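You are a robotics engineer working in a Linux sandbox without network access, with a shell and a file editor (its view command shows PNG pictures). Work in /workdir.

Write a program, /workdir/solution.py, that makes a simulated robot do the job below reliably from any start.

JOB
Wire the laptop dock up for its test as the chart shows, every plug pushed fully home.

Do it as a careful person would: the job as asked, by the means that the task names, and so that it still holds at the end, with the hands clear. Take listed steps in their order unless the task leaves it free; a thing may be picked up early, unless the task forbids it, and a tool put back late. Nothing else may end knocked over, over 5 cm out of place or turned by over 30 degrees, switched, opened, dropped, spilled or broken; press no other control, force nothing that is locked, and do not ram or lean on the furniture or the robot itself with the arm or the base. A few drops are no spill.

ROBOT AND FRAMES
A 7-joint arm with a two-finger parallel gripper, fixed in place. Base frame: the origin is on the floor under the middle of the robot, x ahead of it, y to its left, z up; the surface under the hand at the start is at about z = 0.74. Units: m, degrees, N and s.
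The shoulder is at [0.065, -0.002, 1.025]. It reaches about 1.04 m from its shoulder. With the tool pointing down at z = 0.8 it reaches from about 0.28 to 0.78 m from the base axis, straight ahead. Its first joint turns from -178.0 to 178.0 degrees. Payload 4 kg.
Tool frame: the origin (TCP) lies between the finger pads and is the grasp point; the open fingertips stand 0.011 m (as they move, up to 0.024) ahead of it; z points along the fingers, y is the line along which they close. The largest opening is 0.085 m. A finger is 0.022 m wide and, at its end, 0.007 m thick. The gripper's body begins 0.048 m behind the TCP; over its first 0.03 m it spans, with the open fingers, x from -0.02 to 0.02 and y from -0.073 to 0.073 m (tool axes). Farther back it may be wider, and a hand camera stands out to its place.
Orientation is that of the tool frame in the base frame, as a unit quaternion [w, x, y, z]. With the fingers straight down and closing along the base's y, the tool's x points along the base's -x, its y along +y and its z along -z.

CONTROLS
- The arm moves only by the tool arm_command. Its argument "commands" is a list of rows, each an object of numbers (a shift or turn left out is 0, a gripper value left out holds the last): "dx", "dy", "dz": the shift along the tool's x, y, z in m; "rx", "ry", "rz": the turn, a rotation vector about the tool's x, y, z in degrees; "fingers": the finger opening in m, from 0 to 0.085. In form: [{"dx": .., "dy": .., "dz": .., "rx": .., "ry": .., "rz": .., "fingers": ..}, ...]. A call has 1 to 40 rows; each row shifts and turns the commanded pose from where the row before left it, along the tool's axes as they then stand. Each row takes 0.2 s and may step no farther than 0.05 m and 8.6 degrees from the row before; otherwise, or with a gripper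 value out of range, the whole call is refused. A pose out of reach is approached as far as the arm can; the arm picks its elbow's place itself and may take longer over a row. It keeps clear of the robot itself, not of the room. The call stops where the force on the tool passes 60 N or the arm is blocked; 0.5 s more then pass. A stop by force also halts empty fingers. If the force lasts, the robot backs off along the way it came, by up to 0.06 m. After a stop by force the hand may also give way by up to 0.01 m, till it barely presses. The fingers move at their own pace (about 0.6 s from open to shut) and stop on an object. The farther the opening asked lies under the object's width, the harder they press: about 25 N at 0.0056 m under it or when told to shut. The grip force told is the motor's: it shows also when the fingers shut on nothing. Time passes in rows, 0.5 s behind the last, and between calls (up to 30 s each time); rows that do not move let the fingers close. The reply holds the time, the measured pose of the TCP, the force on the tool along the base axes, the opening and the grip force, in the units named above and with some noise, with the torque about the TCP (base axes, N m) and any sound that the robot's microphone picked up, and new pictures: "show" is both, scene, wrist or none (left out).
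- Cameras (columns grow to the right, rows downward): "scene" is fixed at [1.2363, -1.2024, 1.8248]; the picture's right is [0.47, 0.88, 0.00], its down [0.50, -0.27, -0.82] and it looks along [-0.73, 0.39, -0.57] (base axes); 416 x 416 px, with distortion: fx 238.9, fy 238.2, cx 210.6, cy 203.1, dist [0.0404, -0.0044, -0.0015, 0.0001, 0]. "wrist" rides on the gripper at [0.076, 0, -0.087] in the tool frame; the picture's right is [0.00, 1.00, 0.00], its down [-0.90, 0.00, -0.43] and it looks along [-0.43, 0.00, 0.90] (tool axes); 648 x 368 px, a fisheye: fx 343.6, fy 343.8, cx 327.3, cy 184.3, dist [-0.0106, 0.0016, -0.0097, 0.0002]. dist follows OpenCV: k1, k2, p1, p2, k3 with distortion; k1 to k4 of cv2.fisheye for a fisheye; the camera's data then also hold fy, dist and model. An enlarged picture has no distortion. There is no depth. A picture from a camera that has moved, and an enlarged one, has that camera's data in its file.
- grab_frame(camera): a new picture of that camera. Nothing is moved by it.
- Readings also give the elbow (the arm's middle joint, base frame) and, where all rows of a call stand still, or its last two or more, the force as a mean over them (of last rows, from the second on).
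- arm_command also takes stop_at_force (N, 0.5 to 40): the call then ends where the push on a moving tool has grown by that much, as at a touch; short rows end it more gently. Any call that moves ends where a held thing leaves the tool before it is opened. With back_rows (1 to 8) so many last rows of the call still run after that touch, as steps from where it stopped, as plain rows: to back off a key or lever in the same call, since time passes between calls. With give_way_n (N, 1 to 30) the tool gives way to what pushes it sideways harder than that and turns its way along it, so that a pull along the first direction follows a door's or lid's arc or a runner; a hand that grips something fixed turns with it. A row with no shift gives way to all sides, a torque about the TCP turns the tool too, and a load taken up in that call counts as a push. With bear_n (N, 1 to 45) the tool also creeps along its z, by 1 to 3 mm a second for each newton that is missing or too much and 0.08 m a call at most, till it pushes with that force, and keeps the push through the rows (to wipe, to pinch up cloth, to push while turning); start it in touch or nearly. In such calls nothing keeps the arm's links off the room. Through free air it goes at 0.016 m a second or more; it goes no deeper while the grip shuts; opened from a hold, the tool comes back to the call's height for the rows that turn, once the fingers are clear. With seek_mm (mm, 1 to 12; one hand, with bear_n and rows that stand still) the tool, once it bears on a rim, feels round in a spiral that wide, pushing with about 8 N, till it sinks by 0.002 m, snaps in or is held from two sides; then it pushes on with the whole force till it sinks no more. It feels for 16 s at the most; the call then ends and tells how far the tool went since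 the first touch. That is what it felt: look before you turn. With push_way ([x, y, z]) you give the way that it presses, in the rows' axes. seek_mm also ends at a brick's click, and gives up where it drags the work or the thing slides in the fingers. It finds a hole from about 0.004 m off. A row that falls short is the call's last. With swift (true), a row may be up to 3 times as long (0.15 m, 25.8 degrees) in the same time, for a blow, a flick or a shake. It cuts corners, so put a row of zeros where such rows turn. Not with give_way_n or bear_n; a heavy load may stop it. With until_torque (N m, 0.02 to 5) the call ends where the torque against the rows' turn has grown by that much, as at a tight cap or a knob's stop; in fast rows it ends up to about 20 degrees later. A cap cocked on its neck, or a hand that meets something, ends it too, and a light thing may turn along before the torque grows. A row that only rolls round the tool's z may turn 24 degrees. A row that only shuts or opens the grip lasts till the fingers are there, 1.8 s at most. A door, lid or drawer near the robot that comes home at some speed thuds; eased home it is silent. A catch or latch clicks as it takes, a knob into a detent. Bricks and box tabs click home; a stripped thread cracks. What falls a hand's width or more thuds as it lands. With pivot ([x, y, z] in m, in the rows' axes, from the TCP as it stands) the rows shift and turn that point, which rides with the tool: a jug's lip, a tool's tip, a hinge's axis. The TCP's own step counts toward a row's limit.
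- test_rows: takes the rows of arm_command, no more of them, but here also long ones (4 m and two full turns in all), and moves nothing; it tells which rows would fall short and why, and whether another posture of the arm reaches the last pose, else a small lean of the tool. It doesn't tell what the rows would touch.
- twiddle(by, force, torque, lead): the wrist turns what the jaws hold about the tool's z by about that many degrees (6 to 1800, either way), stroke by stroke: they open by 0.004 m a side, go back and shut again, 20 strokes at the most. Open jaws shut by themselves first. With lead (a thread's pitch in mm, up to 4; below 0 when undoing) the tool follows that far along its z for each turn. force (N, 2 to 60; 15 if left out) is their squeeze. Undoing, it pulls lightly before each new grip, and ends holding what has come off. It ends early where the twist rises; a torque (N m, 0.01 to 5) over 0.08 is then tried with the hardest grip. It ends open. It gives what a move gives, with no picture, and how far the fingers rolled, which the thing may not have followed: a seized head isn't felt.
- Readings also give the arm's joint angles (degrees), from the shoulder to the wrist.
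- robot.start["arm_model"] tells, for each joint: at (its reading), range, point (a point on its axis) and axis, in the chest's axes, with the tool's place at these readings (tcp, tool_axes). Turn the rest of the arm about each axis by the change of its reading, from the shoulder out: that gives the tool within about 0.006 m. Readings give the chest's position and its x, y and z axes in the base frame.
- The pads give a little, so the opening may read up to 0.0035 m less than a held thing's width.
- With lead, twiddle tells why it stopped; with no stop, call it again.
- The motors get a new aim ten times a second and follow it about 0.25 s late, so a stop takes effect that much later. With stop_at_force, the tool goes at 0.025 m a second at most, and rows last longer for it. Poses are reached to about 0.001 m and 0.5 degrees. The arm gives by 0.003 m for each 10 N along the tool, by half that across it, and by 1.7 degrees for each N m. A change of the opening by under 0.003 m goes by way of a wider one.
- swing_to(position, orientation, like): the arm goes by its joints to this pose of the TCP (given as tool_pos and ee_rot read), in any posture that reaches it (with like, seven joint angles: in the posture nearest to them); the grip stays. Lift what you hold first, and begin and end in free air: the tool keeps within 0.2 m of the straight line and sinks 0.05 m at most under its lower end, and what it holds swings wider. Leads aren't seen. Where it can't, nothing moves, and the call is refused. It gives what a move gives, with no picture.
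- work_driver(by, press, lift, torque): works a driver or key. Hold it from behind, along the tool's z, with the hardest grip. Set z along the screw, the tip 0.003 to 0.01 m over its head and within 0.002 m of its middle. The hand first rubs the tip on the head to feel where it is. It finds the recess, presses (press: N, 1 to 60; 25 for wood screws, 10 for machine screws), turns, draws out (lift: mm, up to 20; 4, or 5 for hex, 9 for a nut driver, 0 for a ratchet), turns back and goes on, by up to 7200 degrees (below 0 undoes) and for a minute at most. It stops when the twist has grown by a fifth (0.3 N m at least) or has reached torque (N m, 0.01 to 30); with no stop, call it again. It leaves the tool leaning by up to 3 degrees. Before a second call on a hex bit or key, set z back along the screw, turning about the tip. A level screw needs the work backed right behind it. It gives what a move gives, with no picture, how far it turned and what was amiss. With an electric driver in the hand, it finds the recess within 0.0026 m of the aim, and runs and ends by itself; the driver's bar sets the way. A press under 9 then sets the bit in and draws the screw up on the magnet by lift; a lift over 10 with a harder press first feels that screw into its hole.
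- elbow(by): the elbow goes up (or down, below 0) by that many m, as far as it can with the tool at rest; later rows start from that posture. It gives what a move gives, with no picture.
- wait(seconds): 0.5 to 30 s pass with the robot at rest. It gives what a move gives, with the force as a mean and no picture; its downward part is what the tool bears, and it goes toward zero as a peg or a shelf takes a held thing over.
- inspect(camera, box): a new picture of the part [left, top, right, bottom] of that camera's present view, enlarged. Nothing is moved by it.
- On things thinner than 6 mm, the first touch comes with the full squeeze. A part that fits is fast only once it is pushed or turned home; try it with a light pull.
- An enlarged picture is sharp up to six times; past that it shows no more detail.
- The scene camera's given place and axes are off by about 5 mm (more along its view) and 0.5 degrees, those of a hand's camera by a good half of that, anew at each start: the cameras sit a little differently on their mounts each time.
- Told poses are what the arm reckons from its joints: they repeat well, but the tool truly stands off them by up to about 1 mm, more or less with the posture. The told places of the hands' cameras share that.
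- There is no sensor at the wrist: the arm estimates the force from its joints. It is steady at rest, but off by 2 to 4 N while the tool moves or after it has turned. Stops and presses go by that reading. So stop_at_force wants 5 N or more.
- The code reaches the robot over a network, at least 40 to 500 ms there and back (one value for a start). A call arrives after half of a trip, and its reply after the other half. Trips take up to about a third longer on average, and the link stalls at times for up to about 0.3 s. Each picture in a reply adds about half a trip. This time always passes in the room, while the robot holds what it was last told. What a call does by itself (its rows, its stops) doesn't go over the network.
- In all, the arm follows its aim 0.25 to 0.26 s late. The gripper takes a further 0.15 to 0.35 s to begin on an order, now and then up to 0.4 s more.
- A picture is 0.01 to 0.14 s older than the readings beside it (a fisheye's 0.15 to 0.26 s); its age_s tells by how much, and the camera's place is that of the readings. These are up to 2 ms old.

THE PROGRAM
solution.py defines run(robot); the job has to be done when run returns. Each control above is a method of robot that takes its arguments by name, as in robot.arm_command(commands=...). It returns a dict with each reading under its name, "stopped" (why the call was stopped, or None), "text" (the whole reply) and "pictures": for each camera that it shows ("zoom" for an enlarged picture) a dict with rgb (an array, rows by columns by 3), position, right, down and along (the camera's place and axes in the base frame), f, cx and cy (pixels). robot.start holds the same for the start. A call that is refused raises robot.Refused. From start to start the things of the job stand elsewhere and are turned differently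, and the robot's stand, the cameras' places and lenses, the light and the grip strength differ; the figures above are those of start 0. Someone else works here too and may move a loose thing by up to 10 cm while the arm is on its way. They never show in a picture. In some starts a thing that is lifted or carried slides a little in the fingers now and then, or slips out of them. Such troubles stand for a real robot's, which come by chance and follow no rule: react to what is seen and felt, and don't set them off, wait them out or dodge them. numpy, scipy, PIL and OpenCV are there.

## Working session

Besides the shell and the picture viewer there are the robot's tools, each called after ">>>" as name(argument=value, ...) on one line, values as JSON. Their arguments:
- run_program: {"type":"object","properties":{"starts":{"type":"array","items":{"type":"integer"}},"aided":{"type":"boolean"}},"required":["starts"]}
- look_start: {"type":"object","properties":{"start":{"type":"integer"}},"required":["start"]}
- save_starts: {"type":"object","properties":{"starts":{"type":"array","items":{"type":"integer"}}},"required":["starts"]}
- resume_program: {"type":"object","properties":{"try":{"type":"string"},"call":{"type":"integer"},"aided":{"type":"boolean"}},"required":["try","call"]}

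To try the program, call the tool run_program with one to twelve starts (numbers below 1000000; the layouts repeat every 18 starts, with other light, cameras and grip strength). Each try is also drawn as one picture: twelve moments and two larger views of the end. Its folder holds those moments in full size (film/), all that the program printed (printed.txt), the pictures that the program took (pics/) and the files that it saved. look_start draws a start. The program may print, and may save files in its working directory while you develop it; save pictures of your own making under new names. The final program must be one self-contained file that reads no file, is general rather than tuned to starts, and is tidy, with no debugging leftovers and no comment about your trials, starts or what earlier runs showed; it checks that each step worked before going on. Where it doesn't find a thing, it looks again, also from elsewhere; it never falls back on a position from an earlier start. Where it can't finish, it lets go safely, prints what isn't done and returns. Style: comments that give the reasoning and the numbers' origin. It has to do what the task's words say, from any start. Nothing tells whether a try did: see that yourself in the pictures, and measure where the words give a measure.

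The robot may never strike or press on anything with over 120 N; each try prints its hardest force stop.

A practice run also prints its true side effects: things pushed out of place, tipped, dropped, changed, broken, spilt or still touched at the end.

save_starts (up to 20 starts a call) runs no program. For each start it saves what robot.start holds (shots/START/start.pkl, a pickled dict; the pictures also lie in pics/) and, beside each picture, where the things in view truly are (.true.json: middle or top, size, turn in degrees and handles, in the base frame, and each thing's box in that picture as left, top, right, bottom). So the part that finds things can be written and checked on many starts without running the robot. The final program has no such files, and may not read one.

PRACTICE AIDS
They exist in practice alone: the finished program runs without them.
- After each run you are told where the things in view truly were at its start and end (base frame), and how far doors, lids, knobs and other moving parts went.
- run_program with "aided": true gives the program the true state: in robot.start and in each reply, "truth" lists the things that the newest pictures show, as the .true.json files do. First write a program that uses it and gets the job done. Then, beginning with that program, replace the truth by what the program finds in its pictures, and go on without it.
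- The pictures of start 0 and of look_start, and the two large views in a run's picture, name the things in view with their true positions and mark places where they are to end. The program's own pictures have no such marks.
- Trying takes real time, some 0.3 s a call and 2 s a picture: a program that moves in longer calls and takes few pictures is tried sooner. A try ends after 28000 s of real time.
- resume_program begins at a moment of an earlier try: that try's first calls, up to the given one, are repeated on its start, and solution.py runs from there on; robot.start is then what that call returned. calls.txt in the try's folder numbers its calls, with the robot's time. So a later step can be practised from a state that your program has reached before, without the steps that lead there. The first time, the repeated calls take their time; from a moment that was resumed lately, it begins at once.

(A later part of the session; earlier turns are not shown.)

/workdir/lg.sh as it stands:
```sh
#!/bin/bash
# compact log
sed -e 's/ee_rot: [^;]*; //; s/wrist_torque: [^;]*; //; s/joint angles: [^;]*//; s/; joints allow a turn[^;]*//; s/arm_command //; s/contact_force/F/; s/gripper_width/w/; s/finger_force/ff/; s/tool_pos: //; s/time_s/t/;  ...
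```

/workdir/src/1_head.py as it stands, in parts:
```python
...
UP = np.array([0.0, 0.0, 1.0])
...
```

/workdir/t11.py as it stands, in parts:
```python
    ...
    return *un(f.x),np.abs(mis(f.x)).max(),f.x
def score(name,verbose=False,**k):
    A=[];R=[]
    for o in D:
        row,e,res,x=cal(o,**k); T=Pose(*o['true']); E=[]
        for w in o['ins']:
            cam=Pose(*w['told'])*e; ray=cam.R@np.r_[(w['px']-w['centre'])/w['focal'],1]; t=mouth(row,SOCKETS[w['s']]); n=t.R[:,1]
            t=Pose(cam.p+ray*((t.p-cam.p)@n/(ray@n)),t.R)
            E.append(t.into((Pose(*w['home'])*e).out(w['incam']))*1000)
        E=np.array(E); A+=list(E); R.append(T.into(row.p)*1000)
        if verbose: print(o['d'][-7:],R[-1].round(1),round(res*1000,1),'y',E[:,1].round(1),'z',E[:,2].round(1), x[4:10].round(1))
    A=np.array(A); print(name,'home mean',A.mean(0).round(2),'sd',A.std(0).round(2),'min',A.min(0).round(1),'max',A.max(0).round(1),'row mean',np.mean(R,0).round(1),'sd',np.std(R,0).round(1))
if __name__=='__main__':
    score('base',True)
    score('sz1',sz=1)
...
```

View /workdir/v/a.png

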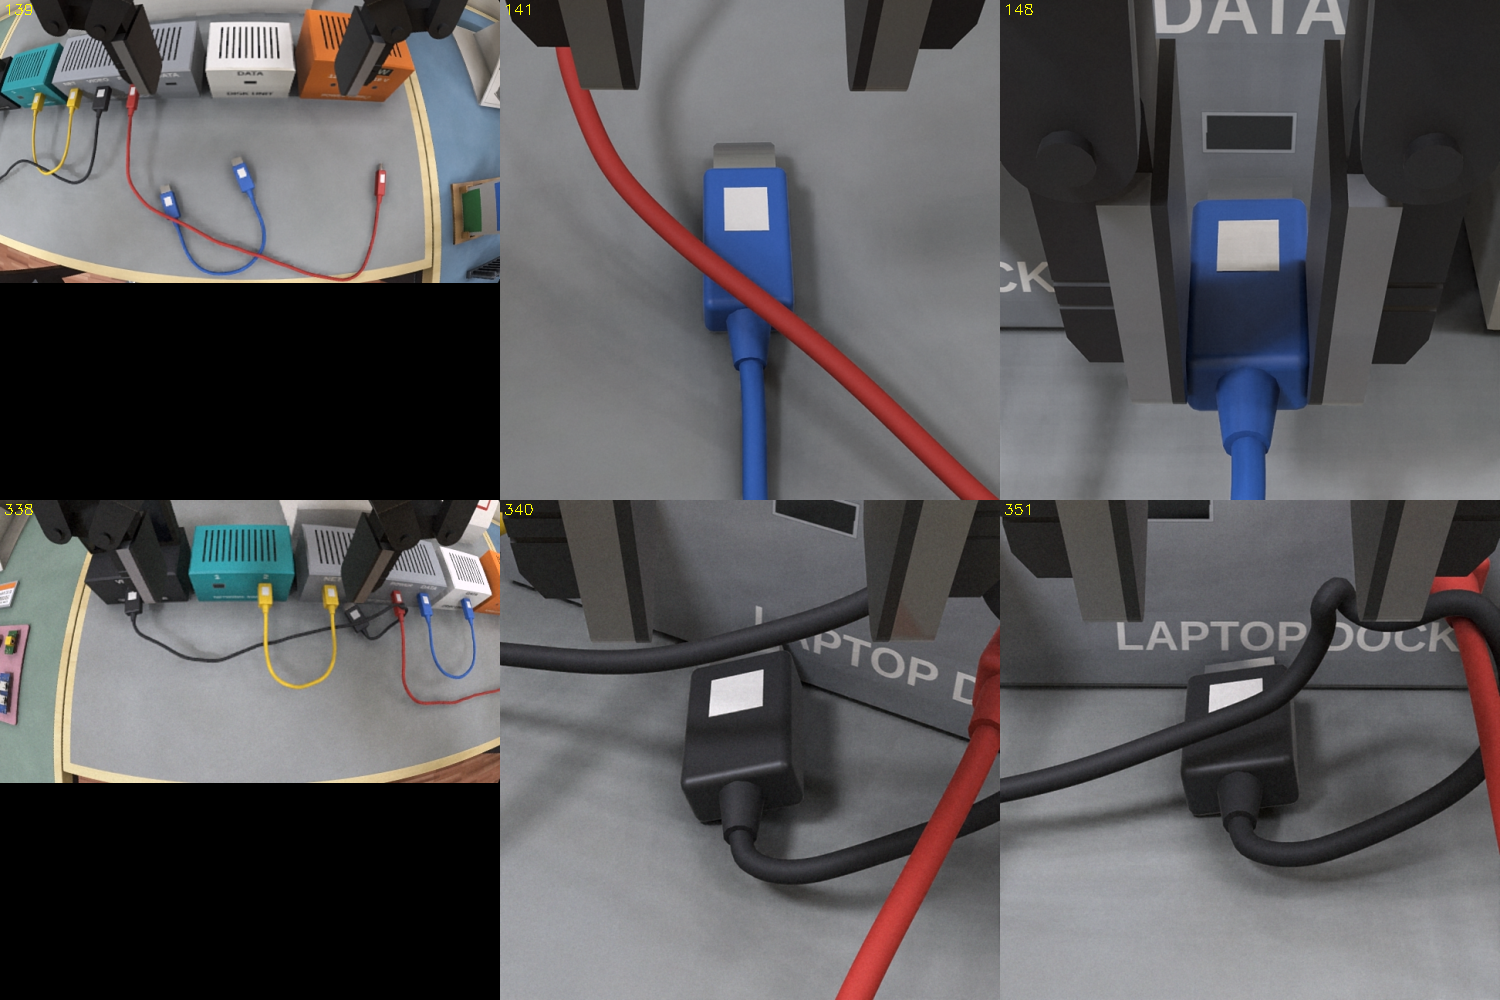

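```bash
cd /workdir && for s in 11 3 7; do grep -E "^# .* options" runs/009_start$s/log.txt | cut -c1-230; echo; done; grep -E "^# .* options" runs/008_start0/log.txt | cut -c1-230; ./lg.sh runs/009_start10 200 | sed -n '/^179 /,/^201 /p'
```

```text
# [38] options [('dock NET', 1.8), ('switch 2', 3.3), ('dock DATA', 1.9), ('disk DATA', 3.9), ('dock VIDEO', 1.2), ('monitor VIDEO', 1.5), ('dock POWER', 1.8), ('supply 19 V', 2.1)]
# [59] options [('dock NET', 0.0), ('switch 2', 3.3), ('dock DATA', 1.9), ('disk DATA', 3.9), ('monitor VIDEO', 1.2), ('dock POWER', 1.5), ('supply 19 V', 1.8)]
# [80] options [('switch 2', 0.0), ('dock DATA', 1.5), ('disk DATA', 3.6), ('monitor VIDEO', 0.9), ('dock POWER', 1.2), ('supply 19 V', 1.5)]
# [101] options [('dock DATA', 1.3), ('disk DATA', 3.3), ('monitor VIDEO', 0.6), ('dock POWER', 0.9), ('supply 19 V', 1.2)]
# [120] options [('dock DATA', 1.5), ('disk DATA', 3.3), ('dock POWER', 0.6), ('supply 19 V', 0.9)]
# [139] options [('dock DATA', 0.0), ('disk DATA', 3.3), ('supply 19 V', 0.6)]
# [158] options [('disk DATA', 0.0), ('supply 19 V', 0.3)]
# [177] options [('supply 19 V', 0.0)]

# [35] options [('dock NET', 0.0), ('switch 2', 3.3), ('dock DATA', 2.5), ('disk DATA', 3.9), ('dock VIDEO', 2.7), ('monitor VIDEO', 1.5), ('dock POWER', 4.5), ('supply 19 V', 2.1)]
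# [56] options [('switch 2', 0.0), ('dock DATA', 2.2), ('disk DATA', 3.6), ('dock VIDEO', 0.9), ('monitor VIDEO', 1.2), ('dock POWER', 4.2), ('supply 19 V', 1.8)]
# [77] options [('dock DATA', 1.9), ('disk DATA', 3.3), ('dock VIDEO', 0.6), ('monitor VIDEO', 0.9), ('dock POWER', 3.9), ('supply 19 V', 1.5)]
# [98] options [('dock DATA', 1.9), ('disk DATA', 3.3), ('monitor VIDEO', 0.6), ('dock POWER', 0.9), ('supply 19 V', 1.2)]
# [117] options [('dock DATA', 1.8), ('disk DATA', 3.3), ('dock POWER', 0.6), ('supply 19 V', 0.9)]
# [136] options [('dock DATA', 0.0), ('disk DATA', 3.3), ('supply 19 V', 0.6)]
# [155] options [('disk DATA', 0.0), ('supply 19 V', 0.3)]
# [179] options [('supply 19 V', 0.0)]

# [33] options [('dock NET', 0.0), ('switch 2', 3.3), ('dock DATA', 5.0), ('disk DATA', 3.9), ('dock VIDEO', 2.3), ('monitor VIDEO', 1.5), ('dock POWER', 1.8), ('supply 19 V', 2.1)]
# [54] options [('switch 2', 0.0), ('dock DATA', 4.8), ('disk DATA', 3.6), ('dock VIDEO', 0.9), ('monitor VIDEO', 1.2), ('dock POWER', 1.5), ('supply 19 V', 1.8)]
# [75] options [('dock DATA', 4.5), ('disk DATA', 3.3), ('dock VIDEO', 0.6), ('monitor VIDEO', 0.9), ('dock POWER', 1.2), ('supply 19 V', 1.5)]
# [96] options [('dock DATA', 4.5), ('disk DATA', 3.3), ('monitor VIDEO', 0.6), ('dock POWER', 0.9), ('supply 19 V', 1.2)]
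# [125] options [('dock DATA', 4.5), ('disk DATA', 3.3), ('dock POWER', 0.6), ('supply 19 V', 0.9)]
# [144] options [('dock DATA', 0.0), ('disk DATA', 3.3), ('supply 19 V', 0.6)]
# [163] options [('disk DATA', 0.0), ('supply 19 V', 0.3)]
# [182] options [('supply 19 V', 0.0)]

# [33] options [('dock NET', 0.0), ('switch 2', 0.3), ('dock DATA', 0.6), ('disk DATA', 3.8), ('dock VIDEO', 6.5), ('monitor VIDEO', 1.5), ('dock POWER', 1.8), ('supply 19 V', 2.1)]
# [68] options [('switch 2', 0.0), ('dock DATA', 0.3), ('disk DATA', 3.5), ('dock VIDEO', 6.0), ('monitor VIDEO', 1.2), ('dock POWER', 1.5), ('supply 19 V', 1.8)]
# [103] options [('dock DATA', 0.0), ('disk DATA', 3.2), ('dock VIDEO', 5.7), ('monitor VIDEO', 0.9), ('dock POWER', 1.2), ('supply 19 V', 1.5)]
# [136] options [('disk DATA', 0.0), ('dock VIDEO', 5.4), ('monitor VIDEO', 0.6), ('dock POWER', 0.9), ('supply 19 V', 1.2)]
# [169] options [('dock VIDEO', 5.1), ('monitor VIDEO', 0.3), ('dock POWER', 0.6), ('supply 19 V', 0.9)]
# [210] options [('dock VIDEO', 4.9), ('dock POWER', 0.3), ('supply 19 V', 0.6)]
# [243] options [('dock VIDEO', 0.0), ('supply 19 V', 0.3)]
# [276] options [('supply 19 V', 0.0)]
179 inspect rows=0 {'camera': 'wrist', 'box': [244, 100, 400, 256]} :: 3.99 times
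# [179] close red [0.4003 0.302  0.7426] [ 0.0053 -0.159   0.0044] [-0.7819  2.9436  5.4709] 0.8627 1.0
180 rows=1 {} :: t: 399.2; [0.3776, 0.2739, 0.8351]; F: [-1.5, 3.0, 0.9]; w: 0.02; ff: 0.1; 
# [180] grip [0.3861 0.2849 0.7663] 0.0 0.0206 [-0.0161  0.      0.026 ] 11.3601
181 rows=16 {'stop_at_force': 10} :: t: 403.2; [0.3858, 0.2844, 0.7661]; F: [-1.1, 0.8, -0.2]; w: 0.02; ff: 0.0; 
182 rows=3 {} :: t: 405.0; [0.3858, 0.2845, 0.7663]; F: [-1.5, 0.6, -0.5]; mean force: [-1.44, 0.57, -0.4]; w: 0.0112; ff: 43.7; 
183 rows=5 {} :: t: 406.8; [0.3788, 0.2769, 0.82]; F: [0.6, -1.4, -0.2]; w: 0.0112; ff: 43.9; 
184 rows=11 {} :: t: 409.9; [0.4772, 0.3507, 0.8222]; F: [0.9, -0.3, 1.5]; w: 0.0112; ff: 43.7; 
185 rows=5 {} :: t: 411.7; [0.4789, 0.3542, 0.8022]; F: [0.8, 0.4, 1.0]; mean force: [1.05, 0.59, 0.8]; w: 0.0112; ff: 43.9; 
186 inspect rows=0 {'camera': 'wrist', 'box': [245, 195, 395, 345]} :: 3.88 times
# [186] hold red [ 1.8761 -0.5113  0.2596] [-0.7844  0.0639  0.0305] 1.0 1.0
# [186] socket [ 0.8566  0.     -2.208 ]
187 rows=4 {} :: t: 413.8; [0.4909, 0.3671, 0.8001]; F: [-6.3, -5.3, 13.5]; w: 0.0112; ff: 43.7; 
188 rows=8 {'stop_at_force': 35} :: t: 416.2; [0.496, 0.3713, 0.8011]; F: [-6.3, -4.4, 6.0]; mean force: [-6.81, -4.82, 6.03]; w: 0.0109; ff: 43.5; 
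# [188] push 0.006 [0.5451 3.5872 1.6203] [ 1.4171  8.2219 -6.03  ] []
189 rows=10 {'stop_at_force': 35} :: t: 419.0; [0.4975, 0.3734, 0.8019]; F: [-17.9, -16.2, 12.2]; mean force: [-17.97, -16.2, 12.19]; w: 0.0109; ff: 44.3; ; heard: snap
# [189] push 0.017 [0.2303 5.693  2.0091] [  1.2808  24.1603 -12.19  ] ['snap']
190 rows=4 {} :: t: 420.6; [0.4975, 0.3734, 0.802]; F: [-1.4, -0.4, 0.2]; w: 0.0109; ff: 44.0; 
191 rows=3 {} :: t: 422.4; [0.4975, 0.3734, 0.802]; F: [-0.8, -0.2, -0.1]; mean force: [-1.05, -0.4, 0.08]; w: 0.0195; ff: 0.1; 
192 rows=5 {} :: t: 424.1; [0.4902, 0.366, 0.8509]; F: [-0.5, -0.8, -0.8]; w: 0.0195; ff: 0.1; 
193 rows=8 {} :: t: 426.5; [0.5165, 0.3911, 0.9052]; F: [-0.7, -1.4, 0.6]; w: 0.0853; ff: 0.0; 
194 inspect rows=0 {'camera': 'wrist', 'box': [259, 67, 383, 191]} :: 4.95 times
# [194] seat dock POWER [ 1.1072 -1.5491 -0.0265] 1.0 1.0
195 rows=8 {} :: t: 429.6; [0.4891, 0.3614, 0.8704]; F: [0.7, 0.5, 1.2]; w: 0.0203; ff: 0.0; 
# [195] grip [0.4996 0.3728 0.8021] 0.0 0.0201 [-0.0161 -0.      0.026 ] 12.1187
196 rows=15 {'stop_at_force': 10} :: t: 433.3; [0.4997, 0.3722, 0.8017]; F: [-0.7, -0.5, -0.7]; w: 0.0203; ff: 0.2; 
197 rows=3 {} :: t: 435.1; [0.4987, 0.3741, 0.8023]; F: [-2.6, 1.2, 0.0]; mean force: [-2.03, 0.65, -0.05]; w: 0.0112; ff: 43.5; 
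198 rows=9 {'stop_at_force': 35} :: t: 437.7; [0.4989, 0.3745, 0.8026]; F: [-13.2, -11.5, 7.2]; mean force: [-13.18, -11.49, 7.24]; w: 0.0112; ff: 43.6; 
# [198] push 0.017 [-0.7043  7.9168  0.1853] [ 1.2161 17.4429 -7.24  ] []
199 rows=5 {'stop_at_force': 35} :: t: 439.5; [0.499, 0.3747, 0.8027]; F: [-20.3, -17.5, 9.4]; mean force: [-20.44, -17.43, 9.68]; w: 0.0112; ff: 44.3; 
# [199] push 0.021 [-0.7908  7.9437  0.1121] [ 2.1608 26.7755 -9.68  ] []
200 rows=5 {'stop_at_force': 35} :: t: 441.3; [0.4991, 0.3748, 0.8029]; F: [-27.2, -22.7, 12.4]; mean force: [-26.91, -22.65, 12.28]; w: 0.0112; ff: 43.8; 
# [200] push 0.025 [-0.807   7.8985  0.1406] [  3.0547  35.0405 -12.28  ] []
201 rows=6 {} :: t: 443.3; [0.499, 0.3747, 0.8028]; F: [-1.7, -1.0, 2.1]; w: 0.0112; ff: 43.4; 
```

```bash
cd /workdir && python3 - <<'EOF'
s=open('t11.py').read()
s=s.replace("def score(name,verbose=False,**k):","def score(name,verbose=False,ang=0,**k):").replace("n=t.R[:,1]\n","n=t.R[:,1]*np.cos(np.radians(ang))-UP*np.sin(np.radians(ang))\n")
s=s[:s.index("    score('base'")]+"""    for ang in (0,30,45,60,90):
        score(f'base {ang}',ang=ang)
        score(f'per {ang}',per=(0.7,0.1),sz=1.5,ang=ang,verbose=ang==45)
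"""
open('t11.py','w').write(s)
EOF
python3 t11.py
```

```text
base 0 home mean [ 0.04 -0.1   0.17] sd [0.45 0.9  0.55] min [-2.6 -3.3 -1.4] max [1.  2.7 2. ] row mean [-0.2 -0.7 -0.7] sd [0.6 0.4 1. ]
per 0 home mean [ 0.04 -0.02  0.11] sd [0.44 0.9  0.55] min [-2.6 -3.  -1.2] max [1.  2.9 1.8] row mean [-0.2 -0.7 -0.3] sd [0.4 0.3 0.5]
base 30 home mean [ 0.04 -0.19  0.23] sd [0.45 0.77 0.47] min [-2.7 -2.4 -1.4] max [1.  2.7 1.4] row mean [-0.2 -0.7 -0.7] sd [0.6 0.4 1. ]
per 30 home mean [ 0.04 -0.11  0.17] sd [0.44 0.76 0.47] min [-2.6 -2.  -1.2] max [1.  2.8 1.2] row mean [-0.2 -0.7 -0.3] sd [0.4 0.3 0.5]
base 45 home mean [ 0.04 -0.23  0.25] sd [0.45 0.73 0.45] min [-2.7 -2.  -1.4] max [1.  2.7 1.2] row mean [-0.2 -0.7 -0.7] sd [0.6 0.4 1. ]
_start1 [-0.3 -1.1 -0.2] 0.1 y [-0.3 -0.1  0.1  0.1 -0.5 -0.3  0.1  0.4] z [0.9 0.7 0.6 0.2 0.4 0.4 0.6 0.4] [-0.7 -2.5 -1.2  0.1  0.  -0. ]
start10 [-0.2 -1.3  0.1] 0.1 y [-0.6  0.3 -0.3 -0.9 -0.5 -0.3 -1.6 -1.5] z [ 0.2 -0.1  0.3  0.1  0.2 -0.1  1.   0.9] [ 3.1 -1.9 -2.  -0.1  0.2  0. ]
start11 [ 0.6 -0.8  0.1] 0.1 y [ 0.9  0.2 -0.  -0.2  0.3 -0.2  0.4 -0.7] z [-0.5  0.  -0.2  0.  -0.2 -0.  -0.4  0.7] [ 0.7 -1.8  1.   0.2 -0.1 -0.3]
start12 [-0.5 -0.4  0. ] 0.1 y [-0.7 -0.7 -0.4  2.8  0.1  1.9 -0.7 -0.4] z [ 0.4  0.5  0.  -1.1  0.3 -1.3  0.4  0.6] [-2.  -0.5 -2.4 -0.  -0.2 -0.1]
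start13 [-0.  -0.5 -0.2] 0.1 y [-0.2 -0.4 -0.2 -0.1  0.2 -0.6 -0.5 -0.1] z [ 0.4  0.7  0.6  0.5 -0.1  0.1  0.7  0.4] [ 1.  -0.1 -2.3 -0.1  0.  -0.4]
_start2 [-0.6 -0.7 -0. ] 0.0 y [ 0.2 -0.2  0.2 -0.4  0.7  1.2 -0.4 -0.8] z [ 0.4  0.4  0.2  0.1 -0.2 -0.3  0.3  1. ] [ 0.4 -1.7 -4.3 -0.1 -0.1 -0.2]
_start3 [ 0.3 -1.1  0.1] 0.1 y [ 0.3 -0.1  0.3 -0.  -0.3  2.6  0.   0.3] z [ 0.3  0.5  0.2 -0.   0.6 -1.   0.1  0.1] [-2.6 -1.5  1.   0.2 -0.2  0. ]
_start4 [-0.6 -0.4 -0.8] 0.0 y [ 0.3  0.6  0.3  0.6  0.9  1.7  0.3 -0.4 -0.8] z [ 0.8  0.2  0.6  0.2  0.  -0.2  0.7  0.2 -0.9] [ 3.1  1.   2.4 -0.3  0.2  0. ]
_start5 [ 0.1 -0.9 -0.3] 0.1 y [-0.4 -0.7 -0.  -0.6 -0.  -0.5 -0.3 -0.2] z [ 0.2  0.3 -0.   0.2 -0.3 -0.   0.3  0.1] [-0.4  1.4  3.   0.1  0.2 -0. ]
_start6 [-0.9 -0.2 -1.9] 0.1 y [-0.2  0.2 -0.2 -0.6 -0.2 -0.2 -0.5 -1.1] z [ 0.1  0.1  0.2  0.7 -0.2  0.   0.2  1. ] [ 0.8  0.9  4.2 -0.   0.2 -0.2]
_start7 [-0.  -0.4 -0.5] 0.1 y [-1.   0.4 -0.5  0.6 -0.9 -0.7 -0.8 -1.2] z [ 0.1 -0.4  0.  -0.5  0.9  0.7  0.2  1.1] [-0.   0.7 -4.4 -0.2 -0.1  0.1]
_start8 [ 0.  -0.9 -0.3] 0.1 y [-1.4 -0.6 -0.7 -0.9 -0.5 -0.7 -0.9 -0.8] z [ 0.2 -0.   0.4  0.1 -0.1 -0.3  0.1  0.2] [-0.1  1.5  1.9  0.1  0.2  0.2]
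per 45 home mean [ 0.04 -0.15  0.19] sd [0.44 0.72 0.44] min [-2.7 -1.6 -1.3] max [1.  2.8 1.1] row mean [-0.2 -0.7 -0.3] sd [0.4 0.3 0.5]
base 60 home mean [ 0.04 -0.27  0.28] sd [0.45 0.72 0.44] min [-2.7 -1.5 -1.4] max [1.  2.7 1.1] row mean [-0.2 -0.7 -0.7] sd [0.6 0.4 1. ]
per 60 home mean [ 0.04 -0.19  0.22] sd [0.44 0.71 0.43] min [-2.7 -1.5 -1.3] max [1.  2.8 1. ] row mean [-0.2 -0.7 -0.3] sd [0.4 0.3 0.5]
base 90 home mean [ 0.04 -0.44  0.38] sd [0.45 0.87 0.51] min [-2.8 -2.7 -1.4] max [1.  2.7 1.5] row mean [-0.2 -0.7 -0.7] sd [0.6 0.4 1. ]
per 90 home mean [ 0.04 -0.36  0.32] sd [0.45 0.84 0.51] min [-2.7 -2.3 -1.5] max [1.  2.8 1.5] row mean [-0.2 -0.7 -0.3] sd [0.4 0.3 0.5]
```

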